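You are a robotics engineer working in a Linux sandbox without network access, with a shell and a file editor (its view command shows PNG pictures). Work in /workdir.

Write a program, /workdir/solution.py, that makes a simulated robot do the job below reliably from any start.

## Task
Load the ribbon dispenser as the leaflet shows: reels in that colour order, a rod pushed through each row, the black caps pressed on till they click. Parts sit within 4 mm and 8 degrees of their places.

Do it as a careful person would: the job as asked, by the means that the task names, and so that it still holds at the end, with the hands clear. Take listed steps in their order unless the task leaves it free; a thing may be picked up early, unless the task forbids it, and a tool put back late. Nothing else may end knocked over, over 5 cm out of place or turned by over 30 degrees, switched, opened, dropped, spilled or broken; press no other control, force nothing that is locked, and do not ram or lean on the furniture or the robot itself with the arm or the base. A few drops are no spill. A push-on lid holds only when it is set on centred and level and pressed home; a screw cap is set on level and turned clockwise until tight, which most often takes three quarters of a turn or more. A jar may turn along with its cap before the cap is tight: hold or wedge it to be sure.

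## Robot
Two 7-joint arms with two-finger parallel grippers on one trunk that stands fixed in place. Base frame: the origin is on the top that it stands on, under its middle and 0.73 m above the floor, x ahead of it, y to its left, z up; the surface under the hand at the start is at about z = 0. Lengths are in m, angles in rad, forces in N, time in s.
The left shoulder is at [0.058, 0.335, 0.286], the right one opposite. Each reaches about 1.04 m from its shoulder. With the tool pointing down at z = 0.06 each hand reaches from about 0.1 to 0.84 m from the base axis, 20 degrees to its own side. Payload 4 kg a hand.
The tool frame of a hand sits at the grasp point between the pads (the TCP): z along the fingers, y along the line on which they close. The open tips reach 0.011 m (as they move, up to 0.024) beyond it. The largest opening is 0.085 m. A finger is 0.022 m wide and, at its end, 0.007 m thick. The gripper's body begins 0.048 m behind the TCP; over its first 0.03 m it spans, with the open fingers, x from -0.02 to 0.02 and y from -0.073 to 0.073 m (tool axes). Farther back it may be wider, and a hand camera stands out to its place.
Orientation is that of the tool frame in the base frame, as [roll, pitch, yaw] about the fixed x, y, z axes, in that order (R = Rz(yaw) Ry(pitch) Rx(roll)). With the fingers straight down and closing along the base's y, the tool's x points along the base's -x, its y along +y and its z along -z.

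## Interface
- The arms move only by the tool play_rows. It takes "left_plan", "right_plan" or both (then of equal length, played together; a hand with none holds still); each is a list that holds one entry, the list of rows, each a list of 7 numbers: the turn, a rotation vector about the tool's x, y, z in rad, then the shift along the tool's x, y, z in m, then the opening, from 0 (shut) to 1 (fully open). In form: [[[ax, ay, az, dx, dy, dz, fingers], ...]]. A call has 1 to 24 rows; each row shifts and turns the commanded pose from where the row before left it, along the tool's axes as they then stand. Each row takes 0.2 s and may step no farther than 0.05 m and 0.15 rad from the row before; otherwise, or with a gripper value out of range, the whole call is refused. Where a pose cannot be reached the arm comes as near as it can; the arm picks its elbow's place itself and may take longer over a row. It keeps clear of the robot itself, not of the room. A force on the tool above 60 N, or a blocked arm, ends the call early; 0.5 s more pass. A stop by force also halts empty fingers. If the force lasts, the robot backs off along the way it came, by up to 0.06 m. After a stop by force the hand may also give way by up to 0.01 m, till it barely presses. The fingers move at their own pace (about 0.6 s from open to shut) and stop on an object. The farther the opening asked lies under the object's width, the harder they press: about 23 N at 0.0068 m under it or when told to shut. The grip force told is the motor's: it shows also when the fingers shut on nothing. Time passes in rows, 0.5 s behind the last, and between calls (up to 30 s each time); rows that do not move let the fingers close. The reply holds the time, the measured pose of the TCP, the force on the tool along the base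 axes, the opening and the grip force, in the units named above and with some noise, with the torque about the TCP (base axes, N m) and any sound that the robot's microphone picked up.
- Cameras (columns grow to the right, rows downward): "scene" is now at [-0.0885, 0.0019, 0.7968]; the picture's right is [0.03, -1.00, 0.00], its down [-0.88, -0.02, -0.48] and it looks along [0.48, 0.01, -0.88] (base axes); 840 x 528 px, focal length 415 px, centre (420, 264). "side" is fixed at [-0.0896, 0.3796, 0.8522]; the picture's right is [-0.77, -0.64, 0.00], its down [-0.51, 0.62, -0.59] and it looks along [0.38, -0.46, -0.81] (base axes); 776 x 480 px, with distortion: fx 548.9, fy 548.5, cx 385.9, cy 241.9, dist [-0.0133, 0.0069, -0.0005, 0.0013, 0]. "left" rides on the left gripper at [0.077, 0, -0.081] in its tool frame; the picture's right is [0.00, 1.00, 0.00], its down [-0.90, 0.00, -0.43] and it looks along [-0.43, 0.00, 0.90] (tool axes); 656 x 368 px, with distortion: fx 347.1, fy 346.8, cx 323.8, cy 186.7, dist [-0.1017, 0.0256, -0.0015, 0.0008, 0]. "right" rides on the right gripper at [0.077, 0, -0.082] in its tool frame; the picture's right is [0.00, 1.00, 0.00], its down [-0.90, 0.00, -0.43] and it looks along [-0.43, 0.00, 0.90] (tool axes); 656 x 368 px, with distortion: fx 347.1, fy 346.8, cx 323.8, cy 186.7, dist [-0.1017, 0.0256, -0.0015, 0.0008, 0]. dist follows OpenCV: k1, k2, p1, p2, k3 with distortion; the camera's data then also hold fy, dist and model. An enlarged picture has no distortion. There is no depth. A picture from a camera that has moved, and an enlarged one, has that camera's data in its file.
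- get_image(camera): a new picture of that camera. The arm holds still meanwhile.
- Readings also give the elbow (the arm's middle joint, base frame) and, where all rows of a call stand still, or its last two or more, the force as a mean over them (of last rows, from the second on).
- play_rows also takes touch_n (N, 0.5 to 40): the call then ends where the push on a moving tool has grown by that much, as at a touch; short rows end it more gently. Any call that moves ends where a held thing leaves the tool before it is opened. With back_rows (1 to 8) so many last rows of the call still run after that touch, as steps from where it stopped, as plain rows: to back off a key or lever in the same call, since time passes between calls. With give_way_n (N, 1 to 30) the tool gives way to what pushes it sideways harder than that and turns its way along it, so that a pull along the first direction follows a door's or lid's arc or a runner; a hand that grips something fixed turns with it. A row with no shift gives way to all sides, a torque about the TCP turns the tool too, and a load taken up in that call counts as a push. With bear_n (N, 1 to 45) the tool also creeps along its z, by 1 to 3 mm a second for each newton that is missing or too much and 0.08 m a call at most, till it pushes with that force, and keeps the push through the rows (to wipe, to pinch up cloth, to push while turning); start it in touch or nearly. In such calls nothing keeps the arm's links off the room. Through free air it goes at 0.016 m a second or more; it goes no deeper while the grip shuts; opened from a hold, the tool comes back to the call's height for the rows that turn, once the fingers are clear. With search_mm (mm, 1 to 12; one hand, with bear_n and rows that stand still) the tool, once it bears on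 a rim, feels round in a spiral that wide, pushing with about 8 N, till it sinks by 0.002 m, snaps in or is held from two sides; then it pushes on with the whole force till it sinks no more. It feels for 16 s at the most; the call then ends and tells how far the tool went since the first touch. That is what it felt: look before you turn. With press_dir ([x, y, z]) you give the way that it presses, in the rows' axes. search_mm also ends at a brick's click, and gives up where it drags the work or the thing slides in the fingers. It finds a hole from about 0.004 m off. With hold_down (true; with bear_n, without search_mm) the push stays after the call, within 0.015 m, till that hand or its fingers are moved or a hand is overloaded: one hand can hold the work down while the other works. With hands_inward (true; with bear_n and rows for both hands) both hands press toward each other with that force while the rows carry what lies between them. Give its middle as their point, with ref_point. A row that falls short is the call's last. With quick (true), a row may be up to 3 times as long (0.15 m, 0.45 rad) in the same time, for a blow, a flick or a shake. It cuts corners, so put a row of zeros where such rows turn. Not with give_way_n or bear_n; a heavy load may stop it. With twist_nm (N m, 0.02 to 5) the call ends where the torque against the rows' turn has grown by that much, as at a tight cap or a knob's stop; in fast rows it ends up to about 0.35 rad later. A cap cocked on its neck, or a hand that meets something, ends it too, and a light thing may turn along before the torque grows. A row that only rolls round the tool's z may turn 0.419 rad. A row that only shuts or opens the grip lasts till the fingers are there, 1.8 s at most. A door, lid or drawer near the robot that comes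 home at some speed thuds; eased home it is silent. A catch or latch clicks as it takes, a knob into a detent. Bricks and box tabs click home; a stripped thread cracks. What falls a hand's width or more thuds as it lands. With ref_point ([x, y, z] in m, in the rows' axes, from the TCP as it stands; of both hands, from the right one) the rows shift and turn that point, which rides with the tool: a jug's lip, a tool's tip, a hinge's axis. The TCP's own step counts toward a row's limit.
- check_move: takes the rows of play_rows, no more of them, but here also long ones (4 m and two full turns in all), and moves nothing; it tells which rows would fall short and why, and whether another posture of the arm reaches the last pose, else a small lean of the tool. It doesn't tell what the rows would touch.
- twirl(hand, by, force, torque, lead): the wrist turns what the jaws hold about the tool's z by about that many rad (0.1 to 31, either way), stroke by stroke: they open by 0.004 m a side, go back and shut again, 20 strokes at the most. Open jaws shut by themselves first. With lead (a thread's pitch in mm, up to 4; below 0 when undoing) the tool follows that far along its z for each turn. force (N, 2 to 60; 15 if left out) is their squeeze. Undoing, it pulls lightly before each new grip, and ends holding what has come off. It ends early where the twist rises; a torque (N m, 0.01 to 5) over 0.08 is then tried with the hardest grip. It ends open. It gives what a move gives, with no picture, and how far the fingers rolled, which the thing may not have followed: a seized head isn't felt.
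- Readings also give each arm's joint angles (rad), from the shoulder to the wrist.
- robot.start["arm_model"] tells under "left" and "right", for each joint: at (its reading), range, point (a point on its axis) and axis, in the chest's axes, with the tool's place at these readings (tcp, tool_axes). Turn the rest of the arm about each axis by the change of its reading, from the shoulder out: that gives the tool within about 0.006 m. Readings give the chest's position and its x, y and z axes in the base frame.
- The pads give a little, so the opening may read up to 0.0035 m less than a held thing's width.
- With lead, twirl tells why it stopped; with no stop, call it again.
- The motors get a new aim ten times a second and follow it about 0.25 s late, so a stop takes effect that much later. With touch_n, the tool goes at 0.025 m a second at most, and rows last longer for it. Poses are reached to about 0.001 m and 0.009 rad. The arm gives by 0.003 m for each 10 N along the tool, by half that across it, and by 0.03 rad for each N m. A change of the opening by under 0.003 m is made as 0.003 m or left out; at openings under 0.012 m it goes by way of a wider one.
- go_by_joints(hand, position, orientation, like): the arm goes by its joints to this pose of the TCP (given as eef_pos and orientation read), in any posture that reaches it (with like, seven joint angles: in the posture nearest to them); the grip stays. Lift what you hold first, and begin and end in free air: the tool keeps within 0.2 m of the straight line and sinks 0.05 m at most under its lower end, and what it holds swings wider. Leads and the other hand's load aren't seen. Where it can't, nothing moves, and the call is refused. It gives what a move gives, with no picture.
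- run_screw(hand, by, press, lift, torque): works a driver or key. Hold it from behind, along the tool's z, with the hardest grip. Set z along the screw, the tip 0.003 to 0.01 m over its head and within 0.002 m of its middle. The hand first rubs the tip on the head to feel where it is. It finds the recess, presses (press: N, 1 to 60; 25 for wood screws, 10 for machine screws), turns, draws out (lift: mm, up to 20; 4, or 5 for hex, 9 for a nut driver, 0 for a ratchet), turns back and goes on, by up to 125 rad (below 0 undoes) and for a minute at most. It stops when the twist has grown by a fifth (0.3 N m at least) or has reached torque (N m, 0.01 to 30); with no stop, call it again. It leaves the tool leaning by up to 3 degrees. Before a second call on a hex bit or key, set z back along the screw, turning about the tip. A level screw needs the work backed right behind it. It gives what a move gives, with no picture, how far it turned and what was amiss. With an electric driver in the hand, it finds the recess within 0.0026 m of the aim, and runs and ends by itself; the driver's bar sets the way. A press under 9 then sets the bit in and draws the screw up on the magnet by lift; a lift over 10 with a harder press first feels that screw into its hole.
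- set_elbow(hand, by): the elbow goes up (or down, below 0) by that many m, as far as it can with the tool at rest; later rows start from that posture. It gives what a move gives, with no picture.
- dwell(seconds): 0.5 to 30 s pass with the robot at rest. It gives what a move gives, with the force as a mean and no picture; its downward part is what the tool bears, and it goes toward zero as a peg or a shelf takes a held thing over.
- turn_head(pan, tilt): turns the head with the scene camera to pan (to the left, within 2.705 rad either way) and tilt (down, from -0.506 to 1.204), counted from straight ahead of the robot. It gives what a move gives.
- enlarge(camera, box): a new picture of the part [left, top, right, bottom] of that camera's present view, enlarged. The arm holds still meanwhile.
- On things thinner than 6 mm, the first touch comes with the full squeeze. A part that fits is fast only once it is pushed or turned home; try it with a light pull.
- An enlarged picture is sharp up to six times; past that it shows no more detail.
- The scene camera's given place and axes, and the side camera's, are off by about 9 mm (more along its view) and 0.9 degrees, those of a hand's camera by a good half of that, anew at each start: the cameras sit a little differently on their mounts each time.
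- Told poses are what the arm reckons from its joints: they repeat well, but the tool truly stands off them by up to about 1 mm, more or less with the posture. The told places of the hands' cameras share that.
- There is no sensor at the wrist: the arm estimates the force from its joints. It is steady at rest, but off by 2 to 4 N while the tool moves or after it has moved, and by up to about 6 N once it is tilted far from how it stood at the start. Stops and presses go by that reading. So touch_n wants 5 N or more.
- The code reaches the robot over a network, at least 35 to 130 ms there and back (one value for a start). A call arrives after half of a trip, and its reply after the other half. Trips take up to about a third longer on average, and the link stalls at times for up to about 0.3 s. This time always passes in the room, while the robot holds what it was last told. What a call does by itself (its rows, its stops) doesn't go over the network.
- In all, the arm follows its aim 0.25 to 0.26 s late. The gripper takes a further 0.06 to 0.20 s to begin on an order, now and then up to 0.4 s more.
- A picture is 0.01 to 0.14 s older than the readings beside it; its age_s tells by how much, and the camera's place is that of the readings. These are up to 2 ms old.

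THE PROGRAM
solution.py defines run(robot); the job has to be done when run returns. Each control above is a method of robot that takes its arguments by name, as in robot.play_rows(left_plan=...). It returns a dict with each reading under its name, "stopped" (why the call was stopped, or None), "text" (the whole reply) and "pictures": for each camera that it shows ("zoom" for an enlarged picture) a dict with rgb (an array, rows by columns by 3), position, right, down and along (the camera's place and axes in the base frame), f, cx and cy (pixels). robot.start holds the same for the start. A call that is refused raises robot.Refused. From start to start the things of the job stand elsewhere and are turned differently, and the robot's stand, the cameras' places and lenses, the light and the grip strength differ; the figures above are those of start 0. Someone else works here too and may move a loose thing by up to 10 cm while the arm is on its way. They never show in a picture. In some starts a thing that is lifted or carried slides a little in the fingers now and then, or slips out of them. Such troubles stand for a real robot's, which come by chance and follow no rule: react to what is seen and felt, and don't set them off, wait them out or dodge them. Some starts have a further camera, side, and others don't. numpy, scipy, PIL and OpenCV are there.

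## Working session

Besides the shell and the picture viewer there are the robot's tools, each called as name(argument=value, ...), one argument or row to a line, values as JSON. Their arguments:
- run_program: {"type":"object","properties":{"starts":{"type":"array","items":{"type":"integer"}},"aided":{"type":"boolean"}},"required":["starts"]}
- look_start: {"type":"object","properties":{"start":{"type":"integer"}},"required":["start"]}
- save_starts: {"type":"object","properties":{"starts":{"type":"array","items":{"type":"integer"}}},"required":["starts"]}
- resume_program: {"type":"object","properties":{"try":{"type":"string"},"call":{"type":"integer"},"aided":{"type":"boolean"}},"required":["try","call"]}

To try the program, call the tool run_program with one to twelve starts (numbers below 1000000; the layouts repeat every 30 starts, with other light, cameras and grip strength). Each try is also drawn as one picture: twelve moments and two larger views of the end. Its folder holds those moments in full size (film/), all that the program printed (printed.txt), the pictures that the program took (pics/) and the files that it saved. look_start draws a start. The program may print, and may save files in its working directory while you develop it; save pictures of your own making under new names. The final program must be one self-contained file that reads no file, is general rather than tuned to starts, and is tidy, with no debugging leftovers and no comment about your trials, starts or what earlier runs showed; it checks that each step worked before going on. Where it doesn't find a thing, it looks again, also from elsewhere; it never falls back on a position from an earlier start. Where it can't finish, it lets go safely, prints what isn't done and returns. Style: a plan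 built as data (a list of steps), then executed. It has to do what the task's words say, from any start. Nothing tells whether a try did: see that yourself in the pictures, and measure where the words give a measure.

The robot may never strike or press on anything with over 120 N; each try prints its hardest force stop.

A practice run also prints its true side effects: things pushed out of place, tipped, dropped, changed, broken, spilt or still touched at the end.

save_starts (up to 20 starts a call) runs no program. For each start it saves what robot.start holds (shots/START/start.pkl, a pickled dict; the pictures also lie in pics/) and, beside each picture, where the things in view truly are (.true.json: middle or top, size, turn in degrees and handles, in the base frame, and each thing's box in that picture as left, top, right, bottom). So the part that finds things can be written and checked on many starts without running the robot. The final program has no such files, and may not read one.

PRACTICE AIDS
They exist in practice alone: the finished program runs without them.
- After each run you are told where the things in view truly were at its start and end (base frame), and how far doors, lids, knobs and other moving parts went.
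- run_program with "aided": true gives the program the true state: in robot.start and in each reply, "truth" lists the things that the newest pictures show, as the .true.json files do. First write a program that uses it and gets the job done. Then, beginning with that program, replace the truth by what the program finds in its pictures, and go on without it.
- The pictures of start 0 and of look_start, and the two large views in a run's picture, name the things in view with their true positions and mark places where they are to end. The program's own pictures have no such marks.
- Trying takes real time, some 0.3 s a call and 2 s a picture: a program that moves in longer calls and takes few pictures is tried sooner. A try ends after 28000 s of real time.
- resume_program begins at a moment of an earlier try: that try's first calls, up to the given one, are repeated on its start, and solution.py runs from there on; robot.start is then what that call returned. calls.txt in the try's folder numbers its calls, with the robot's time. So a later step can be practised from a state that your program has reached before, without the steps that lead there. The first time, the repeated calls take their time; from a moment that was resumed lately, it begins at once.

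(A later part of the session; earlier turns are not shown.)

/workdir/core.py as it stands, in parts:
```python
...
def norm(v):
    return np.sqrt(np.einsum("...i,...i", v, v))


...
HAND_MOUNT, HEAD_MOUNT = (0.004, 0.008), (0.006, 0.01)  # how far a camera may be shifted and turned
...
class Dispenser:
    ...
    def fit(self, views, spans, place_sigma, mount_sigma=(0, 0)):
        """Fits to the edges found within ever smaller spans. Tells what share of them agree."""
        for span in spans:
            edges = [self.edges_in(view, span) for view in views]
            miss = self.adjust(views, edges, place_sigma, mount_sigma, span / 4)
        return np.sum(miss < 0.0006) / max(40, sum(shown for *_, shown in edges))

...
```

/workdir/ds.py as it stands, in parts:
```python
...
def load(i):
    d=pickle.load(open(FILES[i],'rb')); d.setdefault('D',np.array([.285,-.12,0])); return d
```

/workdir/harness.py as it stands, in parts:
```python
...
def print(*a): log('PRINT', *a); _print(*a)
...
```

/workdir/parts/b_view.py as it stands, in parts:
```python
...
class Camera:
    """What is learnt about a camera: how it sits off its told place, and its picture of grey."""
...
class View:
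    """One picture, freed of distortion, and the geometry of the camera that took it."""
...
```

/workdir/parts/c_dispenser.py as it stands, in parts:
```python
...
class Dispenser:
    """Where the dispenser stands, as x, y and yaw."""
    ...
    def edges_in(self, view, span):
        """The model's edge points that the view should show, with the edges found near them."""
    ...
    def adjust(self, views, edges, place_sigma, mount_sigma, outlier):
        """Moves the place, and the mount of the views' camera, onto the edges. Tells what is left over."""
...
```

```bash
cd /workdir && cat parts/e_leaflet.py parts/g_bench.py
```

```text
# ---------------------------------------------------------------- the leaflet

SHEET_HALF, SHEET_HEIGHT, SHEET_LEAN, STAND_DEPTH = 0.21, 0.297, 0.52, 0.2
# On the sheet, to the right of its middle and up from its foot: the reels of its view from above.
PATCHES = np.array([(0.1574 - 0.0229 * k, up) for up in (0.0923, 0.035) for k in range(4)])
SHEET_CORNERS = np.array([(-SHEET_HALF, 0), (SHEET_HALF, 0), (SHEET_HALF, SHEET_HEIGHT), (-SHEET_HALF, SHEET_HEIGHT)])


def on_sheet(places, marks):
    """Points of the sheet for each of its places: x and y of its foot's middle, yaw and lean."""
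    x, y, yaw, lean = places.T[..., None]
    right, up = marks.T
    back = up * np.sin(lean)
    return np.stack([x + back * np.cos(yaw) + right * np.sin(yaw), y + back * np.sin(yaw) - right * np.cos(yaw),
                     up * np.cos(lean)], -1)


class Leaflet:
    """The leaflet on its stand, found as a pale sheet in a view."""

    def __init__(self, view):
        pale, scale = np.log(view.rgb.min(2) + 10), view.scale(0.5 * X)
        pale = cv2.morphologyEx(pale, cv2.MORPH_CLOSE, np.ones((7, 7), np.uint8))
        sides = np.roll(SHEET_CORNERS, -1, 0) - SHEET_CORNERS
        border = np.concatenate([SHEET_CORNERS + t * sides for t in np.linspace(0.04, 0.96, 12)])
        outward = np.tile(unit(sides)[:, ::-1] * [1, -1], (12, 1))

        def score(places, coarseness):
            light, gap = blur(pale, max(0.7, 0.5 * coarseness * scale)), (0.002 + coarseness) * outward
            inner, outer = (view.project(on_sheet(places, marks)) for marks in (border - gap, border + gap))
            return (np.tanh(5 * (sample(light, inner) - sample(light, outer))) * view.inside(outer)).mean(1)

        places = RANDOM.uniform([0.3, -0.5, -0.5, SHEET_LEAN], [0.7, 0.5, 0.5, SHEET_LEAN], (8000, 4))
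        self.place, self.score = climb(score, places, np.array([1, 1, 4, 2]),
                                       ((0.02, 40), (0.01, 20), (0.005, 5), (0.002, 2), (0.001, 1)))

    def at(self, marks):
        return on_sheet(self.place, np.asarray(marks))

    def distance(self, points):
        x, y, z = np.moveaxis((points - flat(self.place[:3])) @ turn(self.place[2] * Z), -1, 0)
        lean = self.place[3]
        return np.max([z * np.sin(lean) - x * np.cos(lean), abs(y) - SHEET_HALF, x - STAND_DEPTH,
                       z - SHEET_HEIGHT * np.cos(lean)], 0)

    def read(self, view):
        """The colours in the order of loading: the far row from the right, then the near row."""
        likeness = [view.likeness(colour, self.at(PATCHES).mean(0)) for colour in RIBBONS]
        readings = []
        for shift in np.arange(-0.008, 0.0081, 0.002):
            uv = view.project(np.array([self.at(PATCHES + (shift + right, up))
                                        for right in (-0.004, 0, 0.004) for up in (-0.008, 0, 0.008)]))
            shares = np.array([sample(image, uv).mean(0) for image in likeness]).T
            patch, colour = linear_sum_assignment(shares, maximize=True)
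            readings.append((shares[patch, colour].min(), [list(RIBBONS)[k] for k in colour]))
        least, colours = max(readings)
        return colours if least > 0.3 else None


# ---------------------------------------------------------------- the bench: seeing and getting about

HEAD_POSES = ((0, 1.1), (0.5, 1.0), (-0.5, 1.0), (0, 0.8))
# Views of the dispenser for each hand's camera: turn of the hand, height, and shift along x and y.
SURVEY_VIEWS = ((0, 0.12, 0, 0), (0.8, 0.09, 0, 0), (-0.8, 0.09, 0, 0), (0, 0.07, 0.05, 0), (0, 0.07, -0.05, 0))
ROBOT_BODY = np.array([box((-0.1, 0.08), (-0.055, 0.055), (0, 1))] +
                      [box((0, 0.115), (s * 0.275, s * 0.39), (0, 0.33)) for s in (1, -1)])
CARRY_STEP, TRAVEL_HEIGHTS = 0.025, (0.11, 0.14, 0.19, 0.26, 0.34)


class Bench:
    """The robot and all that it knows of what stands before it."""

    def __init__(self, robot):
        self.robot, self.scene = robot, Camera("scene")
        self.arms = {side: Arm(robot, side) for side in ("left", "right")}
        self.overview = self.dispenser = self.leaflet = None
        self.parts, self.fitted, self.stands = [], [], []

    def turn_head(self, pan, tilt):
        self.robot.turn_head(pan=pan, tilt=tilt)
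        self.overview = View(self.robot.get_image(camera="scene")["pictures"]["scene"], self.scene)

    def zoom(self, point, half_width):
        """An enlarged view from the head, round that point."""
        size = self.overview.size
        half = size / size[0] * np.clip(half_width * self.overview.scale(point), size[0] / 12, size[0] / 2)
        middle = np.clip(self.overview.project(point), half, size - half)
        reply = self.robot.enlarge(camera="scene", box=np.r_[middle - half, middle + half].round(2).tolist())
        return View(reply["pictures"]["zoom"], self.scene)

    def ready_arms(self):
        for side in ("right", "left"):
            self.arms[side].get_ready()

    def find_dispenser(self):
        for head_pose in HEAD_POSES:
            self.turn_head(*head_pose)
            for guess in dispenser_guesses(self.overview):
                dispenser = Dispenser(guess)
                dispenser.solids = self.dispenser.solids if self.dispenser else SOLIDS
                view = self.zoom(dispenser.at(AXLE_Z * Z), 0.16)
                if dispenser.fit([view], (0.012, 0.008, 0.004, 0.002, 0.001), 0.02) > 0.3:
                    self.dispenser = dispenser
                    return
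        raise Trouble("the dispenser is nowhere to be seen")

    def calibrate(self):
        """Learns how each camera sits and sees colours, with the dispenser as the target."""
        view = self.zoom(self.dispenser.at(AXLE_Z * Z), 0.16)
        seen_at = view.project(self.dispenser.at(AXLE_Z * Z))
        for side in ("right", "left"):
            arm, views = self.arms[side], []
            self.make_way(arm)
            for angle, height, x, y in SURVEY_VIEWS:
                target = self.dispenser.at([x, y, AXLE_Z])
                arm.go(arm.leaned(Pose(target + height * Z, turn(angle * Z) @ arm.rest.R), pivot=target), opening=WIDEST)
                views.append(arm.look())
            arm.camera.mount = np.zeros(6)
            trial = Dispenser(self.dispenser.place)
            if trial.fit_with_hand_camera(views) < 0.45:
                raise Trouble(f"the {side} camera's views of the dispenser don't agree")
            self.dispenser, arm.camera.grey = trial, trial.grey(views)
        self.scene.mount[3:] += rotvec(swing(view.ray(seen_at), self.dispenser.at(AXLE_Z * Z) - view.eye)) @ view.told_axes
        if self.dispenser.fit([view], (0.004, 0.003, 0.002, 0.001, 0.001), 0, HEAD_MOUNT) < 0.45:
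            raise Trouble("the head's view of the dispenser doesn't agree with the hands'")
        self.scene.grey = self.dispenser.grey([view])

    def read_leaflet(self):
        self.make_way()
        for head_pose in HEAD_POSES:
            if head_pose is not HEAD_POSES[0]:
                self.turn_head(*head_pose)
            self.leaflet = Leaflet(self.overview)
            colours = self.leaflet.read(self.zoom(self.leaflet.at(PATCHES).mean(0), 0.15))
            if colours:
                return colours
        raise Trouble("the leaflet's colours can't be made out")

    def track_dispenser(self):
        """Follows the dispenser, should the board have shifted."""
        before = self.dispenser.place
        view = self.zoom(self.dispenser.at(AXLE_Z * Z), 0.16)
        agreement = self.dispenser.fit([view], (0.002, 0.001, 0.001), 0.002)
        if agreement < 0.35:
            self.dispenser.place = before
            agreement = self.dispenser.fit([view], (0.02, 0.008, 0.004, 0.002, 0.001), 0.01)
        if agreement < 0.35 or norm((self.dispenser.place - before) * [1, 1, 0.05]) < 0.0005:
            self.dispenser.place = before
        return agreement >= 0.35

    def clearance(self, points, but=None):
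        """How far the points keep from the table and all that is known to stand on it, but for one part."""
        things = [self.dispenser, self.leaflet, *(p for p in self.parts if p is not but and p.centre is not None)]
        low = points[points[:, 2] < points[:, 2].min() + 0.1]
        return min(points[:, 2].min(), box_distance(points, ROBOT_BODY).min(),
                   *(thing.distance(points if thing is self.leaflet else low).min() for thing in things if thing))

    def room(self, arm, pose, opening, but=None):
        return self.clearance(pose.at(hand_points(round(opening, 3))), but or arm.part)

    def travel(self, arm, goal, opening=None):
        """Takes the hand up, across at the lowest height that is free, and down to the goal."""
        for height in TRAVEL_HEIGHTS:
            across = arm.unwound(arm.aim.raised(height), goal.raised(height))
            rooms = [self.room(arm, pose, arm.opening) for pose in across[1:-1]]
            if arm.part:
                rooms += [self.clearance(arm.held(pose).points(), arm.part) for pose in across[1:-1]]
            if min(rooms) > 0.005:
                break
        arm.go(*across, goal, step=CARRY_STEP if arm.part else 0.04, opening=opening)

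    def make_way(self, worker=None):
        """Sends the other arm, or both, to rest."""
        for arm in self.arms.values():
            if arm is not worker and norm(arm.aim.p - arm.rest.p) > 0.01:
                arm.go(arm.aim.raised(0.16))
                self.travel(arm, arm.rest)

    def viewpoints(self, arm, point, distance):
        """Two free poses from which the hand's camera sees the point from different sides."""
        options = []
        for angle, tilt, farther in product(np.arange(-3, 3.1, 0.6), (0, 0.35, 0.7), (0, 0.05, 0.12)):
            R = turn(tilt * unit(np.cross(point, Z))) @ turn(angle * Z) @ arm.rest.R
            pose = Pose(point - R @ (CAMERA_SEAT + (distance + farther) * CAMERA_WAY), R)
            options.append((abs(abs(angle) - 0.6) + 3 * tilt + 15 * farther, arm.leaned(pose, pivot=point)))
        chosen = []
        for _, pose in sorted(options, key=lambda option: option[0]):
            sight = point - pose.at(CAMERA_SEAT)
            if (all(angle_between(sight, point - other.at(CAMERA_SEAT)) > 0.35 for other in chosen)
                    and arm.reaches(pose) and self.room(arm, pose, WIDEST) > 0.01):
                chosen.append(pose)
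                if len(chosen) == 2:
                    return sorted(chosen, key=lambda pose: norm(rotvec(pose.R.T @ arm.aim.R)))
        return []

    def odds(self, part, spot, view):
        """Nil off the table and on the leaflet's pictures; lower where something else is known to be."""
        sheet = np.float32(view.project(self.leaflet.at(np.maximum(SHEET_CORNERS, [-1, 0.015]))))
        if (not -0.1 < spot[0] < 0.75 or abs(spot[1]) > 0.8 or box_distance(spot[None], ROBOT_BODY)[0] < 0 or
                cv2.pointPolygonTest(sheet, view.project(spot).tolist(), False) > 0):
            return 0
        others = [other for other in self.parts if other.colour != part.colour and other.centre is not None]
        crowded = (abs(self.dispenser.local(spot)[:2]) < 0.085).all() or any(o.distance(spot) < 0.022 for o in others)
        return 0.75 if crowded else 1

    def taken(self, seen, part):
        """Whether the match is only another part, fitted already."""
        return any(other is not part and other.kind is seen.kind and norm(other.centre - seen.centre) < 0.012
                   for other in self.fitted)

    def sightings(self, part, views):
        """Distinct places where the views may show the part, the likeliest first."""
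        matches, found = [seen for view in views for seen in part.sightings(view, partial(self.odds, part))], []
        for seen in sorted(matches, key=lambda seen: -seen.score):
            if (seen.score > 0.7 * SURE and not self.taken(seen, part) and
                    all(norm(seen.centre - other.centre) > 0.025 for other in found)):
                found.append(seen)
        return found

    def board_views(self):
        self.make_way()
        return [self.zoom(self.dispenser.at([0, y, LYING_Z]), 0.26) for y in (0.2, -0.2)]

    def survey(self, views):
        """Notes where the views show the parts that are still loose."""
        loose = [part for part in self.parts if part not in self.fitted]
        for colour in dict.fromkeys(part.colour for part in loose):
            alike = [part for part in loose if part.colour == colour]
            found = sorted(self.sightings(alike[0], views)[:len(alike)], key=lambda seen: (seen.centre @ (Y - X)))
            for part, seen in zip_longest(alike, found):
                part.centre, part.axis = (seen.centre, seen.axis) if seen else (None, None)
        self.stands = self.stands or [replace(part) for part in loose if part.centre is not None]

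    def inspect(self, part, guess, again=True):
        """Looks closely from two sides where the part is thought to be, and tells whether it is there."""
        arm, views = self.arms[part.kind.hand], []
        self.make_way(arm)
        for pose in self.viewpoints(arm, guess.centre, 0.16 + 1.1 * part.kind.reach):
            self.travel(arm, pose, WIDEST)
            views.append(arm.look())
        if not views:
            return False
        states = np.concatenate([poses_near(guess.centre, 0.007, guess.axis, 0.08),
                                 poses_near(guess.centre, 0.010, *((guess.axis, 0.2) if part.kind is ROD else ()))])
        seen = part.match(views, states)
        if seen.score < SURE or self.taken(seen, part):
            return again and any(self.inspect(part, other, False) for other in self.sightings(part, views[-1:])[:1])
        for twin in self.parts:
            if twin.colour == part.colour and twin.centre is not None and norm(twin.centre - seen.centre) < 0.012:
                twin.centre = None
        part.centre, part.axis = seen.centre, seen.axis
        return True

    def searches(self, arm):
        """Views of ever more of the table: from the head, and then from the hand."""
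        views = self.board_views()
        self.survey(views)
        yield views
        yield [self.zoom(np.array([x, y, 0]), 0.3) for x in (0.5, 0.15) for y in (0.45, 0, -0.45)]
        for x, y in product((0.25, 0.5), (0.2, -0.1, 0.45, -0.4)):
            self.make_way(arm)
            for pose in self.viewpoints(arm, np.array([x, -y * arm.inward[1], 0]), 0.4)[:1]:
                self.travel(arm, pose, WIDEST)
                yield [arm.look()]

    def locate(self, part):
        """Finds the part exactly: where it was last seen, or else by searching."""
        if part.centre is not None and self.inspect(part, replace(part)):
            return
        for views in self.searches(self.arms[part.kind.hand]):
            if any(self.inspect(part, seen, False) for seen in self.sightings(part, views)[:3]):
                return
        part.centre = None
        raise Trouble(f"the {part} is nowhere to be seen")
```

```bash
cd /workdir && cat parts/h_job.py harness.py mk.py dbg.py ds.py t9.py
```

```text
# ---------------------------------------------------------------- the job

TRIES, PLACE_TOLERANCE, ANGLE_TOLERANCE = 8, 0.004, np.radians(8)
ROD_HOME, CAP_HOME = -WALL_OUT - ROD_NECK, WALL_OUT + CAP_END
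ROD_STARTED = 0.06  # a rod this deep in its row stays there when let go
POCKET_OFFSETS = np.array([0, 1, -1, 0.5, -0.5, 2, -2, 1.5, -1.5, 3, -3]) / 1000
HOLE_OFFSETS = 0.0025 * np.array([0 * Z, Z, -Z, X, -X])
HARDEST_PRESS = 38


@dataclass(eq=False)
class Step:
    """One part, the action that fits it, and where its middle ends in the dispenser's frame."""
    action: Callable
    part: Part
    place: np.ndarray
    row: str
    tries: int = 0

    def __str__(self):
        return f"{self.part} of the {self.row} row"


def make_plan(colours):
    rows = (("far", ROW_X), ("near", -ROW_X))
    pockets = [(row, x, (k - 1.5) * PITCH) for row, x in rows for k in range(4)]
    return ([Step(Job.seat_reel, Part(REEL, colour), np.array([x, y, AXLE_Z]), row)
             for colour, (row, x, y) in zip(colours, pockets)] +
            [Step(Job.thread_rod, Part(ROD, "wood"), np.array([x, ROD_HOME, AXLE_Z]), row) for row, x in rows] +
            [Step(Job.press_cap, Part(CAP, "black"), np.array([x, CAP_HOME, AXLE_Z]), row) for row, x in rows])


class Job(Bench):
    """The actions on the parts, and the running of the plan."""

    def grasps(self, arm, part, fuss):
        """Ways to grip the part as (cost, hold, pose). With some fuss, their order changes from try to try."""
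        kind = part.kind
        for way, pitch, (rank, along) in product((1, -1), np.arange(-10, 11) * 0.155, enumerate(kind.grips)):
            if kind is ROD and abs(pitch) > 0.2:
                continue
            axis = way * np.array([np.cos(pitch), 0, np.sin(pitch)])
            hold = Part(kind, part.colour, kind.depth * Z - along * axis, axis)
            upright = holding(hold, part.centre, part.axis)
            for roll in np.arange(-31, 32) * 0.1:
                pose = upright.turned(roll * part.axis, part.centre)
                if pose.R[2, 2] < -0.55:
                    cost = 3 * abs(pitch) + pose.tilt + 0.4 * rank + 0.2 * angle_between(pose.R[:, 0], arm.inward)
                    yield cost + fuss * RANDOM.random(), pose

    def grasp(self, part, fuss):
        """Shuts the part's hand on it, in the best way that is free."""
        arm, kind, options = self.arms[part.kind.hand], part.kind, []
        for _, pose in sorted(self.grasps(arm, part, fuss), key=lambda option: option[0]):
            if arm.reaches(pose) and arm.reaches(pose.back(0.05)):
                options.append((min(self.room(arm, pose.back(back), opening, part) for back, opening in
                                    ((0, kind.width), (0, kind.opening), (0.025, kind.opening))), pose))
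                if options[-1][0] > 0.0005:
                    break
        room, pose = max(options, key=lambda option: option[0], default=(-1, None))
        if room < -0.003:
            raise Trouble(f"the fingers can't get at the {part}")
        self.travel(arm, pose.back(0.055), kind.opening)
        arm.go(pose.back(0.03))
        if not arm.feel(pose, 8, 0.002):
            raise Trouble(f"something is in the way to the {part}")
        arm.take(part)
        return arm

    def fetch(self, step):
        """Grips the step's part and takes it out of where it lies."""
        part = step.part
        depth = self.depth(part, step)
        arm = self.grasp(part, 0.5 * max(0, step.tries - 2))
        if part.kind is ROD and depth > 0:
            arm.go(arm.aim.moved(-(depth + 0.012) * part.axis), step=0.01)
        arm.go(arm.aim.moved(0.03 * Z), step=0.015)
        self.track_dispenser()
        return arm

    def depth(self, part, step):
        """How far a rod's tip is in its row, or the rod's tip in a cap; below zero if it isn't."""
        way = -1 if part.kind is CAP else 1
        x, y, z = self.dispenser.local(part.at(ROD_TIP if part.kind is ROD else CAP_END)) - step.place * [1, 0, 1]
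        if np.hypot(x, z) > 0.008 or angle_between(part.axis, way * self.dispenser.way) > 0.35:
            return -1
        return y + WALL_OUT if part.kind is ROD else ROD_HOME + ROD_TIP - y

    def check_hold(self, arm):
        """Sees how the part lies in the fingers now."""
        views, guess, closing = [arm.look()], arm.held(arm.pose), arm.pose.R[:, 1]
        if guess.kind is ROD:
            views.append(self.zoom(guess.centre, 0.15))

        def between_pads(states):
            aside = (states[:, :3] - arm.pose.p) @ closing
            return np.column_stack([states[:, :3] - np.outer(aside - np.clip(aside, -0.001, 0.001), closing),
                                    unit(states[:, 3:] - np.outer(states[:, 3:] @ closing, closing))])

        states = np.concatenate([poses_near(guess.centre, spread, guess.axis, spread / guess.kind.reach, 1000)
                                 for spread in (0.002, 0.006)])
        seen = guess.match(views, states, between_pads)
        if seen.score < 0.8 * SURE:
            raise Trouble(f"the {seen} can't be made out in the fingers")
        arm.note_hold(seen)

    def usable(self, arm, pose):
        """The pose, if the hand can work in it with its present hold."""
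        if abs(arm.hold.axis[2]) > 0.4 or not arm.reaches(pose) or self.room(arm, pose, arm.hold.kind.width) < -0.0005:
            raise Trouble(f"the {arm.part} needs a better grip")
        return pose

    def lay_down(self, arm):
        """Sets what the hand holds on a free spot, with its axis level if that can be."""
        spots = [self.dispenser.at([x, y, BOARD_Z]) for x in (-0.08, -0.02, 0.04) for y in np.linspace(-0.28, 0.28, 9)]
        axes = [turn(angle * Z) @ self.dispenser.way for angle in np.arange(8) * np.pi / 4] + [Z, -Z]
        options = []
        for spot, axis in product(spots, axes):
            points = replace(arm.hold, centre=spot, axis=axis).points()
            lift = (BOARD_Z - points[:, 2].min()) * Z
            room = min([self.dispenser.distance(points + lift + 0.012 * Z).min() * 0 + 0.08,
                        box_distance(self.dispenser.local(points), SOLIDS).min(),
                        *(p.distance(points).min() for p in self.parts + self.stands
                          if p is not arm.part and p.centre is not None)])
            for roll in np.arange(-3, 3, 0.5):
                pose = holding(arm.hold, spot + lift, axis, roll)
                if room > 0.02 and pose.tilt < 1.0:
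                    options.append((5 * abs(axis[2]) + pose.tilt - 25 * room + 0.5 * abs(spot[0] - self.dispenser.place[0])
                                    + 0.3 * norm(rotvec(pose.R.T @ arm.aim.R)) + norm(pose.p - arm.aim.p), pose))
        for _, pose in sorted(options, key=lambda option: option[0]):
            if arm.reaches(pose) and self.room(arm, pose, arm.hold.kind.opening) > -0.001:
                self.travel(arm, pose.moved(0.025 * Z))
                arm.feel(pose.moved(-0.016 * Z), 6, 0.002, 0.003)
                arm.release()
                return
        raise Trouble(f"there is no free spot for the {arm.part}")

    def in_place(self, seen, step):
        return (norm(seen.centre - self.dispenser.at(step.place)) < PLACE_TOLERANCE and
                abs(seen.axis @ self.dispenser.way) > np.cos(ANGLE_TOLERANCE))

    def shows_done(self, view, step):
        """Whether the view shows the step's part in its place."""
        place, way = self.dispenser.at(step.place), self.dispenser.way

        def on_axle(states):
            """One view hardly tells the height, so that is held to the axle's."""
            return np.column_stack([states[:, :2], np.clip(states[:, 2], AXLE_Z - 0.001, AXLE_Z + 0.001), unit(states[:, 3:])])

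        seen = step.part.match([view], poses_near(place, 0.002, way, 0.03, 600), on_axle, EXACT[1:-1])
        return seen.score > 0.7 * SURE and self.in_place(seen, step)

    def seat_reel(self, step):
        if self.in_place(step.part, step):
            return
        arm = self.fetch(step)
        seat, way = self.dispenser.at(step.place), self.dispenser.way
        self.travel(arm, self.usable(arm, arm.placing(seat, way)).moved(0.055 * Z))
        for offset in POCKET_OFFSETS:
            self.check_hold(arm)
            goal = self.usable(arm, arm.placing(seat, way)).moved(offset * way)
            arm.go(goal.moved(0.022 * Z), step=0.015)
            if arm.feel(goal.moved(-0.002 * Z), 6, 0.006, 0.004):
                arm.release()
                arm.go(arm.aim.moved(0.055 * Z), step=0.02)
                if not self.shows_done(arm.look(), step):
                    raise Trouble(f"the {step.part} isn't seen in its pocket")
                return
            arm.go(goal.moved(0.035 * Z), step=0.015)
        raise Trouble(f"the {step.part} won't go into its pocket")

    def start_rod(self, step):
        """Takes the rod and pushes it in as far as the fingers can follow."""
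        arm = self.fetch(step)
        way, mouth = self.dispenser.way, self.dispenser.at([step.place[0], -WALL_OUT, AXLE_Z])
        before = mouth - (ROD_TIP + 0.012) * way
        self.travel(arm, self.usable(arm, arm.placing(before, way)))
        for offset in HOLE_OFFSETS:
            self.check_hold(arm)
            start = self.usable(arm, arm.placing(before, way)).moved(offset)
            stroke = (mouth - start.p) @ way - 0.016
            if stroke < ROD_STARTED + 0.012:
                raise Trouble("the rod needs a better grip")
            arm.go(start, step=0.01)
            if arm.feel(start.moved(stroke * way), 10, 0.004):
                arm.release()
                arm.go(arm.aim.moved(0.045 * Z), step=0.02)
                return
            arm.go(start, step=0.01)
        raise Trouble("the rod won't go into its row")

    def get_behind(self, arm, point, way):
        """Brings the shut fingers down a little short of the point."""
        self.travel(arm, arm.behind(point - 0.012 * way, way).moved(0.04 * Z), 0)
        if not arm.feel(arm.behind(point - 0.012 * way, way), 8, 0.002, 0.01):
            raise Trouble(f"something is in the way of the {arm.side} fingers")

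    def thread_rod(self, step):
        rod, arm = step.part, self.arms["right"]
        if self.in_place(rod, step):
            return
        if self.depth(rod, step) < ROD_STARTED:
            self.start_rod(step)
        way, home = self.dispenser.way, self.dispenser.at(step.place + ROD_END * Y)
        self.get_behind(arm, home + (rod.at(ROD_END) - home) @ way * way, way)
        arm.feel(arm.behind(home + 0.004 * way, way), 10, 0.007)
        rod.centre, rod.axis = rod.centre + (arm.pose.p - arm.behind(rod.at(ROD_END), way).p) @ way * way, way
        arm.go(arm.aim.moved(-0.01 * way), arm.aim.moved(0.05 * Z - 0.01 * way), step=0.02)
        if not self.shows_done(self.zoom(rod.centre, 0.16), step):
            raise Trouble("the rod isn't seen home")

    def squeeze(self, shift):
        """Moves both hands toward each other along the rods. Tells whether something clicked."""
        goals = {arm: arm.aim.moved(shift * arm.inward[1] * self.dispenser.way) for arm in self.arms.values()}
        reply = self.robot.play_rows(**{f"{arm.side}_plan": [arm.rows([goal] * 3, 0.004 if shift > 0 else 0.03)]
                                        for arm, goal in goals.items()})
        for arm, goal in goals.items():
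            arm.read(reply)
            arm.aim = arm.pose if reply["stopped"] else goal
        return bool(reply.get("heard"))

    def press_cap(self, step):
        cap, left, right = step.part, self.arms["left"], self.arms["right"]
        loose = self.depth(cap, step) < 0.003
        if loose:
            self.fetch(step)
        way, home = self.dispenser.way, self.dispenser.at(step.place)
        if loose:
            self.travel(left, self.usable(left, left.placing(home, -way)).moved(0.02 * way))
        else:
            self.get_behind(left, cap.at(-CAP_END), -way)
        head = self.dispenser.at([step.place[0], ROD_HOME + ROD_END, AXLE_Z])
        self.get_behind(right, head, way)
        right.feel(right.behind(head + 0.005 * way, way), 7, 0.008, 0.002)
        if loose:
            for offset in HOLE_OFFSETS:
                self.check_hold(left)
                goal = self.usable(left, left.placing(home, -way)).moved(offset)
                left.go(goal.moved(0.02 * way), step=0.01)
                if left.feel(goal.moved(-0.002 * way), 8, 0.009, 0.002):
                    break
                left.go(goal.moved(0.02 * way), step=0.01)
            else:
                raise Trouble("the cap won't go onto the rod's tip")
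        else:
            goal = left.behind(home + CAP_END * way, -way)
            left.feel(goal.moved(-0.002 * way), 8, 0.009, 0.002)
        pressed, clicked = 0, False
        while not clicked and pressed < 0.024 and left.force @ way < HARDEST_PRESS:
            clicked, pressed = self.squeeze(0.002), pressed + 0.002
        firm = left.force @ way >= HARDEST_PRESS
        self.squeeze(-pressed)
        if loose:
            left.release()
        for arm in (right, left):
            away = -0.012 * arm.inward[1] * way
            arm.go(arm.aim.moved(away), arm.aim.moved(away + 0.06 * Z), step=0.02)
        if not (clicked or firm):
            raise Trouble("the cap didn't click")
        if not self.shows_done(left.look(), step):
            raise Trouble("the cap isn't seen on its rod")

    def recover(self):
        """Frees both hands after a trouble, and sends them to rest."""
        for arm in self.arms.values():
            if not arm.part and arm.aim.p[2] < TRAVEL_HEIGHTS[0]:
                arm.go(arm.aim.back(0.05), step=0.02)
        for arm in self.arms.values():
            if arm.part:
                self.make_way(arm)
                if box_distance(self.dispenser.local(arm.held(arm.pose).points()), SOLIDS[:2]).min() < 0.008 and arm.part.kind is not REEL:
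                    arm.release()
                else:
                    self.lay_down(arm)
                arm.go(arm.aim.back(0.05), step=0.02)
        self.make_way()
        if not self.track_dispenser():
            self.find_dispenser()

    def review(self, plan):
        """Looks over all that is fitted, and takes up again any step whose part isn't seen in place."""
        self.make_way()
        self.track_dispenser()
        view = self.zoom(self.dispenser.at(AXLE_Z * Z), 0.16)
        self.fitted = [step.part for step in plan if step.part in self.fitted and self.shows_done(view, step)]

    def perform(self, step):
        step.tries += 1
        self.locate(step.part)
        step.action(self, step)
        step.part.centre, step.part.axis = self.dispenser.at(step.place), self.dispenser.way * (-1 if step.part.kind is CAP else 1)
        self.fitted.append(step.part)

    def undone(self, plan):
        return [step for step in plan if step.part not in self.fitted]

    def execute(self, plan):
        self.parts = [step.part for step in plan]
        self.survey(self.board_views())
        while self.undone(plan):
            step = self.undone(plan)[0]
            if step.tries == TRIES:
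                raise Trouble(f"the {step} failed {TRIES} times")
            try:
                self.perform(step)
                if all(other.part.kind is not step.part.kind for other in self.undone(plan)):
                    self.review(plan)
            except Trouble as trouble:
                print(f"{step}: {trouble}")
                persist(self.recover)


def persist(action):
    """Runs an action, up to three times if it meets with trouble."""
    for left in (2, 1, 0):
        try:
            return action()
        except Trouble as trouble:
            if not left:
                raise
            print(f"once more: {trouble}")


def run(robot):
    job, plan = Job(robot), None
    try:
        for action in (job.ready_arms, job.find_dispenser, job.calibrate):
            persist(action)
        plan = make_plan(persist(job.read_leaflet))
        job.execute(plan)
        print("Done: the dispenser is loaded.")
    except (Trouble, robot.Refused) as trouble:
        print(f"Stopped: {trouble}")
        print("Not done:", ", ".join(map(str, job.undone(plan))) if plan else "the whole job")


# ======== development harness ========
import pickle, time as _time, traceback
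np.set_printoptions(precision=1, suppress=True, linewidth=200)
LOG = open('log.txt', 'w'); RECORDS = []; _print = print
CONFIG = __CONFIG__
def log(*a): LOG.write(' '.join(map(str, a)) + '\n'); LOG.flush()
def print(*a): log('PRINT', *a); _print(*a)
class Spy:
    def __init__(s, robot): s.r = robot; s.start = robot.start; s.Refused = robot.Refused; s.n = 0; s.t = 0; s.truth = []; s.drop = None
    def __getattr__(s, name):
        def call(**kw):
            s.n += 1
            r = getattr(s.r, name)(**kw); s.t = r.get('time', s.t)
            for k, p in (r.get('pictures') or {}).items(): p['n'] = (s.n, k); p['truth'] = r.get('truth', [])
            if r.get('heard') or (r.get('stopped') and 'touch_n' not in kw): log('   call', s.n, 'heard', r.get('heard'), 'stopped', r.get('stopped'))
            return r
        return call
_vinit = View.__init__
def _init(s, picture, camera): _vinit(s, picture, camera); s.n = picture.get('n'); s.truth = picture.get('truth', [])
View.__init__ = _init
def true_error(seen, views):
    key = {'rod': 'rod', 'cap': 'cap', 'reel': seen.colour + ' ribbon'}[seen.kind.name]
    T = [t for v in views for t in v.truth if key in t['name']]
    if not T: return None, ''
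    t = min(T, key=lambda t: norm(seen.centre - t['centre']))
    return t, 'err %s true yaw %s tilt %s' % ((seen.centre - t['centre']) * 1000, t.get('yaw'), t.get('tilt'))
_match = Part.match
def match(s, views, states, *a):
    import sys
    seen = _match(s, views, states, *a); t, e = true_error(seen, views); who = sys._getframe(1).f_code.co_name
    log('   %s %s %s score %.2f at %s axis %s %s' % (who, [v.n[0] for v in views], seen, seen.score, seen.centre * 1000, np.round(seen.axis, 2).tolist(), e))
    RECORDS.append(dict(who=who, kind=s.kind.name, colour=s.colour, views=[(v.n, v.camera.mount.copy(), v.camera.grey.copy()) for v in views], seen=(seen.centre, seen.axis, seen.score), truth=t, guess=states.mean(0), poses={k: tuple(a.pose) for k, a in JOB.arms.items()}, place=JOB.dispenser.place.copy()))
    return seen
Part.match = match
_fit = Dispenser.fit
def fit(s, views, *a):
    r = _fit(s, views, *a); T = [t for v in views for t in v.truth if 'dispenser' in t['name']]
    log('   fit', [v.n[0] for v in views], views[0].camera.name, '%.2f' % r, s.place * 1000, T and (T[0]['centre'], T[0]['yaw']) or ''); return r
Dispenser.fit = fit
_feel = Arm.feel
def feel(s, goal, *a):
    n = SPY.n; r = _feel(s, goal, *a); log('   feel', s.side, n + 1, 'calls', SPY.n - n, r, (s.pose.p - goal.p) * 1000, 'F', s.force, 'w %.1f' % (s.width * 1000)); return r
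Arm.feel = feel
_sight = Bench.sightings
def sightings(s, part, views):
    r = _sight(s, part, views); log('   sightings', [v.n[0] for v in views], part, *['%.2f%s' % (x.score, np.round(x.centre * 1000).astype(int)) for x in r[:4]]); return r
Bench.sightings = sightings
_perform = Job.perform
def perform(s, step):
    global STEP
    STEP = step; log('STEP', step, 'try', step.tries + 1, 'call', SPY.n, 't', SPY.t, 'real %.0f cpu %.0f' % (_time.time() - T0, _time.process_time())); _perform(s, step)
Job.perform = perform
_squeeze = Job.squeeze
def squeeze(s, shift):
    r = _squeeze(s, shift); L, R = s.arms['left'], s.arms['right']; log('   squeeze %.0f' % (shift * 1000), r, L.force[1], R.force[1], 'gap %.1f' % ((L.pose.p - R.pose.p)[1] * 1000)); return r
Job.squeeze = squeeze
_travel = Bench.travel
def travel(s, arm, goal, opening=None):
    key = '%s %s' % (STEP.part.colour, STEP.row) if STEP else None
    if arm.part and key in DROPS:
        share, spin = DROPS.pop(key); mid = arm.aim.raised(0.11).toward(goal.raised(0.11), share); mid = mid.turned(np.array(spin, float), mid.p)
        arm.go(arm.aim.raised(0.11), mid); log('   DROP', key)
        SPY.play_rows(**{arm.side + '_plan': [[[0] * 6 + [(arm.part.kind.width + 0.012) / 0.085]]]}); arm.grip(0)
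    _travel(s, arm, goal, opening)
Bench.travel = travel
_jinit = Job.__init__
def jinit(s, robot):
    global JOB
    JOB = s; _jinit(s, robot)
Job.__init__ = jinit
_run = run
def run(robot):
    global SPY, T0, STEP, DROPS
    SPY = Spy(robot); T0 = _time.time(); STEP = None
    DROPS = dict(CONFIG.get('drops', {}))
    if CONFIG.get('random'):
        g = np.random.default_rng(int(abs(robot.start['left_eef_pos'][0] * 1e4 + robot.start['pictures']['scene']['rgb'].sum() % 1000)))
        keys = [c + ' far' for c in ('yellow', 'orange', 'red', 'pink')] + [c + ' near' for c in ('purple', 'blue', 'teal', 'green')]
        n = CONFIG['random']
        for k in [*g.choice(keys, n[0], False), *g.choice(['wood far', 'wood near'], n[1], False), *g.choice(['black far', 'black near'], n[2], False)]:
            DROPS[str(k)] = (g.uniform(0.1, 1), g.normal(size=3) * CONFIG.get('spin', 0.15))
        log('DROPS', DROPS)
    try: _run(SPY)
    except Exception: print(traceback.format_exc()[-900:])
    log('END calls', SPY.n, 't', SPY.t, 'real %.0f' % (_time.time() - T0))
    pickle.dump(RECORDS, open('records.pkl', 'wb'))
import glob,sys
def source():
    return ''.join(open(f).read() for f in sorted(glob.glob('/workdir/parts/*.py')))
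if __name__=='__main__':
    open('/workdir/core.py','w').write(source())
    if len(sys.argv)>1:
        open('/workdir/solution.py','w').write(source()+('' if sys.argv[1]=='final' else open('/workdir/harness.py').read().replace('__CONFIG__',sys.argv[1])))
from core import *
from tools_m import mont
def draw(part,view,size=260,like=False,pad=1.5):
    o=Outline(part.kind,part.colour,view,part.centre); uv,n,m,sh,bo=o.trace(np.r_[part.centre,part.axis][None])
    c=view.project(part.centre); r=part.kind.reach*view.scale(part.centre)*(pad if part.kind.name!='rod' else 1.1); k=size/2/r
    M=np.array([[k,0,size/2-k*c[0]],[0,k,size/2-k*c[1]]])
    src=np.dstack([norm(o.image[...,:2])*400]*2+[o.image[...,2]*255]) if like else 255*(view.rgb/255)**.75
    im=np.ascontiguousarray(np.clip(cv2.warpAffine(np.float32(src),M,(size,size),flags=cv2.INTER_CUBIC),0,255).astype(np.uint8))
    for p,s,b in zip(uv[0],sh[0],bo[0]):
        if s: cv2.circle(im,tuple(int(x*16) for x in M@[*p,1]),16,(0,255,0) if b else (255,255,0),-1,cv2.LINE_AA,4)
    return im
import json,pickle,glob
from PIL import Image
from functools import lru_cache
@lru_cache(None)
def callmap(run):
    L=[l.split() for l in open(f'/workdir/runs/{run}/calls.txt') if l.strip()[:1].isdigit()]
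    F=sorted((f for f in glob.glob(f'/workdir/runs/{run}/pics/*.png') if not f.split('/')[-1].startswith('000_')),key=lambda f:int(f.split('/')[-1].split('_')[0]))
    N=[int(l[0]) for l in L if l[3] in('get_image','enlarge')]; assert len(F)>=len(N)-1,(len(F),len(N))
    return dict(zip(N,F))
def pic(run,n):
    f=callmap(run)[n]; d=json.load(open(f[:-3]+'json')); d['rgb']=np.array(Image.open(f).convert('RGB')); return d
KINDS=dict(reel=REEL,rod=ROD,cap=CAP)
def recs(run): return pickle.load(open(f'/workdir/runs/{run}/records.pkl','rb'))
def views_of(run,r): return [View(pic(run,n[0]),Camera(n[1],m,g)) for n,m,g in r['views']]
def seen_of(r): return Part(KINDS[r['kind']],r['colour'],*r['seen'])
np.set_printoptions(precision=1,suppress=True,linewidth=200)
import pickle,glob,numpy as np
FILES=sorted(glob.glob('/workdir/runs/014*/data.pkl'))+['/workdir/runs/013_start36/data.pkl']
def load(i):
    d=pickle.load(open(FILES[i],'rb')); d.setdefault('D',np.array([.285,-.12,0])); return d
from dbg import *
import ds
for i in range(8):
  d=ds.load(i)
  for side in('left','right'):
    cam=Camera(side); vs=[View(d[side[0]+'_cal%d'%k],cam) for k in range(4)]
    for off in ([.005,.008,.01],[-.012,.012,-.02],[.012,-.012,.02]):
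      cam.mount=np.zeros(6); H=Dispenser(d['D']*[1,1,0]+off); print(round(H.fit_with_hand_camera(vs),2),(H.place-d['D'])[:2]*1000,end=' ')
  cam=Camera('scene'); H=Dispenser(dispenser_guesses(View(d['scene'],cam))[0]); print(round(H.fit([View(d['z_disp'],cam)],(.012,.008,.004,.002,.001),.02),2),(H.place-d['D'])*1000)
cal=pickle.load(open('cal.pkl','rb')); d=ds.load(2); v=View(d['z_rod'],cal[2][0]['scene']); ax=unit(np.array([0,1,.052])); c=d['D']+[-.082,-.218,.027]
up=unit(np.cross(ax,v.eye-c)); g=plane_grid(c,up,ax,.016,.1,.000125); im=sample(v.rgb,v.project(g)).astype(np.uint8)
for t in np.arange(-.1,.1,.005): cv2.line(im,(int((t+.1)/.000125),0),(int((t+.1)/.000125),12 if round(t*1000)%10 else 25),(0,255,0))
for t in (-.01,-.004,.004,.01): cv2.line(im,(0,int((t+.016)/.000125)),(30,int((t+.016)/.000125)),(0,255,0))
v=View(d['z_cap'],cal[2][0]['scene']); c=d['D']+[-.113,.124,.022]; up=unit(np.cross(Y,v.eye-c)); g=plane_grid(c,up,Y,.016,.02,.000125); im2=np.clip(1.5*sample(v.rgb,v.project(g)),0,255).astype(np.uint8)
for t in np.arange(-.02,.02,.005): cv2.line(im2,(int((t+.02)/.000125),0),(int((t+.02)/.000125),12),(0,255,0))
mont([np.hstack([im[:,:500],im[:,1300:],im2])],1,'v/a.png')
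```

View /workdir/start0/pics/000_scene.png

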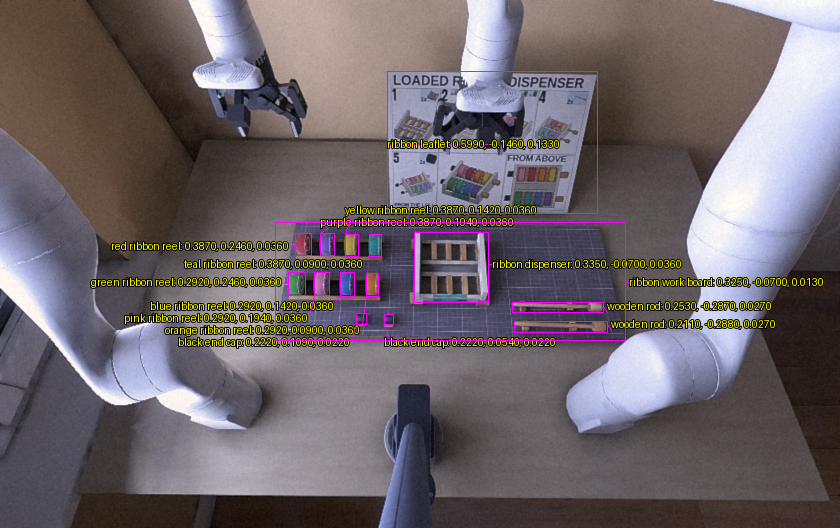

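```bash
cd /workdir && cat t5.py t7.py tools_m.py && python3 - <<'E'
import ds
d=ds.load(0); print([k for k in d])
E
sed -i '/^cal=pickle/,$d' t9.py; python3 mk.py; time python3 t9.py
```

```text
import pickle,ds,time,sys
from dbg import *
np.set_printoptions(precision=1,suppress=True,linewidth=200)
cal=pickle.load(open('cal.pkl','rb')); ims=[]
for i in range(8):
    d=ds.load(i); cams,Ds=cal[i]; D=d['D']; out=[]
    for tag,kind,col,c in [('l_yellow',REEL,'yellow',(52,212,36)),('l_orange',REEL,'orange',(-43,160,36)),('l_purple',REEL,'purple',(52,264,36)),('l_cap',CAP,'black',(-113,124,22)),('r_rod',ROD,'wood',(-82,-218,27))]:
        side='left' if tag[0]=='l' else 'right'; c=D+np.array(c)/1000
        vs=[View(d[tag+str(k)],cams[side]) for k in range(2)]; t=time.time()
        g=c+RANDOM.normal(size=3)*.006
        p,s=Part(kind,col).match(vs,poses_near(g,.008) if kind!=ROD else poses_near(g,.008,Y,.08))
        out.append('%s %.2f %s %s %.1fs'%(col[:3],s,(p.centre-c)*1000,np.degrees(p.axis[[0,2]]*np.sign(p.axis[1])),time.time()-t))
        if i in(1,5): ims+=[draw(p,vs[1]),draw(p,vs[1],like=True)]
    print(i,*out,sep=' | ')
mont(ims,5,'v/a.png')
import pickle,ds,time,sys
from dbg import *
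np.set_printoptions(precision=0,suppress=True,linewidth=200)
cal=pickle.load(open('cal.pkl','rb'))
class R: pass
r=R(); r.start=pickle.load(open(f'shots/0/start.pkl','rb'))
for i in range(8):
    d=ds.load(i); cams,Ds=cal[i]; D=d['D']; b=Job(r); b.dispenser=Ds['left']; b.leaflet=Leaflet(View(d['scene'],cams['scene']))
    vs=[View(d[k],cams['scene']) for k in('z_left','z_right')]; t=time.time(); out=[]
    b.parts=[Part(REEL,c) for c in RIBBONS]; b.survey(vs)
    for kind,col in [(ROD,'wood'),(CAP,'black')]:
        f=b.sightings(Part(kind,col),vs); out.append(col[:3]+' '+' '.join('%.2f%s'%(s.score,(s.centre-D)*1000 if kind is not REEL or i==0 else '') for s in f[:4]))
    print(i,round(time.time()-t),*out,sep='|')
from PIL import Image
import sys
def mont(files, cols, out, scale=1.0, crop=None):
    ims=[Image.open(f).convert('RGB') if isinstance(f,str) else Image.fromarray(f) for f in files]
    if crop: ims=[i.crop(crop) for i in ims]
    ims=[i.resize((int(i.width*scale),int(i.height*scale)),Image.LANCZOS) for i in ims]
    w=max(i.width for i in ims);h=max(i.height for i in ims)
    rows=(len(ims)+cols-1)//cols
    M=Image.new('RGB',(w*cols,h*rows))
    for k,i in enumerate(ims): M.paste(i,((k%cols)*w,(k//cols)*h))
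    M.save(out)
['scene', 'D', 'z_disp', 'z_left', 'z_right', 'z_leaf', 'z_rod', 'z_cap', 'l_cal0', 'l_cal1', 'l_cal2', 'l_cal3', 'l_yellow0', 'l_yellow1', 'l_orange0', 'l_orange1', 'l_purple0', 'l_purple1', 'l_green0', 'l_green1', 'l_cap0', 'l_cap1', 'r_cal0', 'r_cal1', 'r_cal2', 'r_cal3', 'r_rod0', 'r_rod1']
0.8 [ 0.4 -0.9] 0.47 [ 0.4 30.8] 0.79 [ 0.4 -0.9] 0.76 [-0.1 -0.1] 0.76 [-0.1 -0.1] 0.76 [-0.1 -0.1] 0.52 [ 7.9  4.  -2.8]
0.79 [ 1.3 -0.8] 0.78 [ 1.3 -0.7] 0.77 [ 1.3 -0.7] 0.71 [0.5 0.2] 0.7 [0.5 0.2] 0.7 [0.5 0.2] 0.46 [-0.9 -7.3  0.4]
0.83 [-0.1 -0.9] 0.82 [-0.1 -0.9] 0.81 [-0.1 -0.9] 0.65 [-0.8 -0.9] 0.65 [-0.8 -0.9] 0.64 [-0.8 -0.9] 0.38 [ -2.7  -4.3 -17.3]
0.74 [-0.2 -0.7] 0.76 [-0.2 -0.7] 0.74 [-0.2 -0.7] 0.73 [-0.4  0.3] 0.71 [-0.4  0.3] 0.72 [-0.4  0.3] 0.7 [ 2.2  5.4 -6.1]
0.75 [-0.3 -1.1] 0.77 [-0.3 -1. ] 0.75 [-0.4 -1. ] 0.71 [-0.2 -0.6] 0.71 [-0.3 -0.6] 0.71 [-0.2 -0.6] 0.68 [ 1.7 -1.9 -9.2]
0.8 [-0.9  0.7] 0.8 [-0.9  0.7] 0.8 [-0.9  0.7] 0.71 [-1.3  0.2] 0.7 [-1.3  0.2] 0.7 [-1.3  0.2] 0.5 [-0.9 -2.7 11.3]
0.7 [-0.3  1. ] 0.7 [-0.3  1. ] 0.71 [-0.3  1. ] 0.78 [-0.3  0.9] 0.78 [-0.3  0.9] 0.8 [-0.3  0.9] 0.55 [ 6.8 10.9 -2.2]
0.47 [ 0.8 -0.2] 0.67 [ 1.  -0.4] 0.38 [ 0.9 -0.3] 0.66 [0.5 0.3] 0.66 [0.5 0.3] 0.66 [0.6 0.3] 0.58 [-2.3  0.8 -7.8]
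real	0m24.913s
user	0m25.136s
sys	0m1.171s
```

```bash
cd /workdir && cat > t10.py <<'E'
from dbg import *
import ds,time
def variant(self,views,coarse,n):
    self.fit(views, coarse, 0.02, HAND_MOUNT)
    for spans in n:
        edges = []
        for view in views:
            alone = Dispenser(self.place)
            alone.fit([view], spans, 0.003)
            edges.append(alone.edges_in(view, 0.001))
        miss = self.adjust(views, edges, 0.02, HAND_MOUNT, 0.002)
    return np.sum(miss < 0.001) / max(40, sum(shown for *_, shown in edges))
data=[]
for i in range(8):
  d=ds.load(i)
  for side in('left','right'):
    cam=Camera(side); data.append((d['D'],cam,[View(d[side[0]+'_cal%d'%k],cam) for k in range(4)]))
  del d
S=(0.004,0.002,0.002,0.001)
for coarse,n in [((.02,.01,.005),[S,S]),((.02,.012,.008,.005,.004),[S,S]),((.024,.012,.012,.006,.006),[S,S]),((.024,.012,.012,.006,.006),[(.006,)+S,S,S])]:
  g=np.random.default_rng(1); R=[]; t=time.time()
  for D,cam,vs in data:
    r=[]
    for k in range(5):
      cam.mount=np.zeros(6); H=Dispenser(D*[1,1,0]+g.normal(size=3)*[.008,.008,.015]); a=variant(H,vs,coarse,n); r.append((a,norm((H.place-D)[:2])*1000))
    R.append(r)
  R=np.array(R); print(coarse,n,'bad',(R[...,1]>3).sum(),'weak',(R[...,0]<.6).sum(),np.round(R[...,0].min(1),2).tolist(),round(time.time()-t))
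E
python3 t10.py
```

```text
(0.02, 0.01, 0.005) [(0.004, 0.002, 0.002, 0.001), (0.004, 0.002, 0.002, 0.001)] bad 1 weak 1 [0.79, 0.38, 0.76, 0.69, 0.81, 0.63, 0.74, 0.71, 0.75, 0.71, 0.79, 0.69, 0.69, 0.78, 0.61, 0.66] 34
(0.02, 0.012, 0.008, 0.005, 0.004) [(0.004, 0.002, 0.002, 0.001), (0.004, 0.002, 0.002, 0.001)] bad 0 weak 0 [0.79, 0.77, 0.77, 0.7, 0.81, 0.63, 0.74, 0.72, 0.75, 0.71, 0.79, 0.69, 0.69, 0.77, 0.65, 0.64] 47
(0.024, 0.012, 0.012, 0.006, 0.006) [(0.004, 0.002, 0.002, 0.001), (0.004, 0.002, 0.002, 0.001)] bad 0 weak 0 [0.78, 0.77, 0.78, 0.7, 0.81, 0.63, 0.74, 0.72, 0.75, 0.71, 0.79, 0.7, 0.69, 0.78, 0.64, 0.65] 47
(0.024, 0.012, 0.012, 0.006, 0.006) [(0.006, 0.004, 0.002, 0.002, 0.001), (0.004, 0.002, 0.002, 0.001), (0.004, 0.002, 0.002, 0.001)] bad 0 weak 0 [0.77, 0.75, 0.77, 0.7, 0.81, 0.63, 0.74, 0.72, 0.75, 0.7, 0.79, 0.7, 0.69, 0.79, 0.66, 0.66] 61
```

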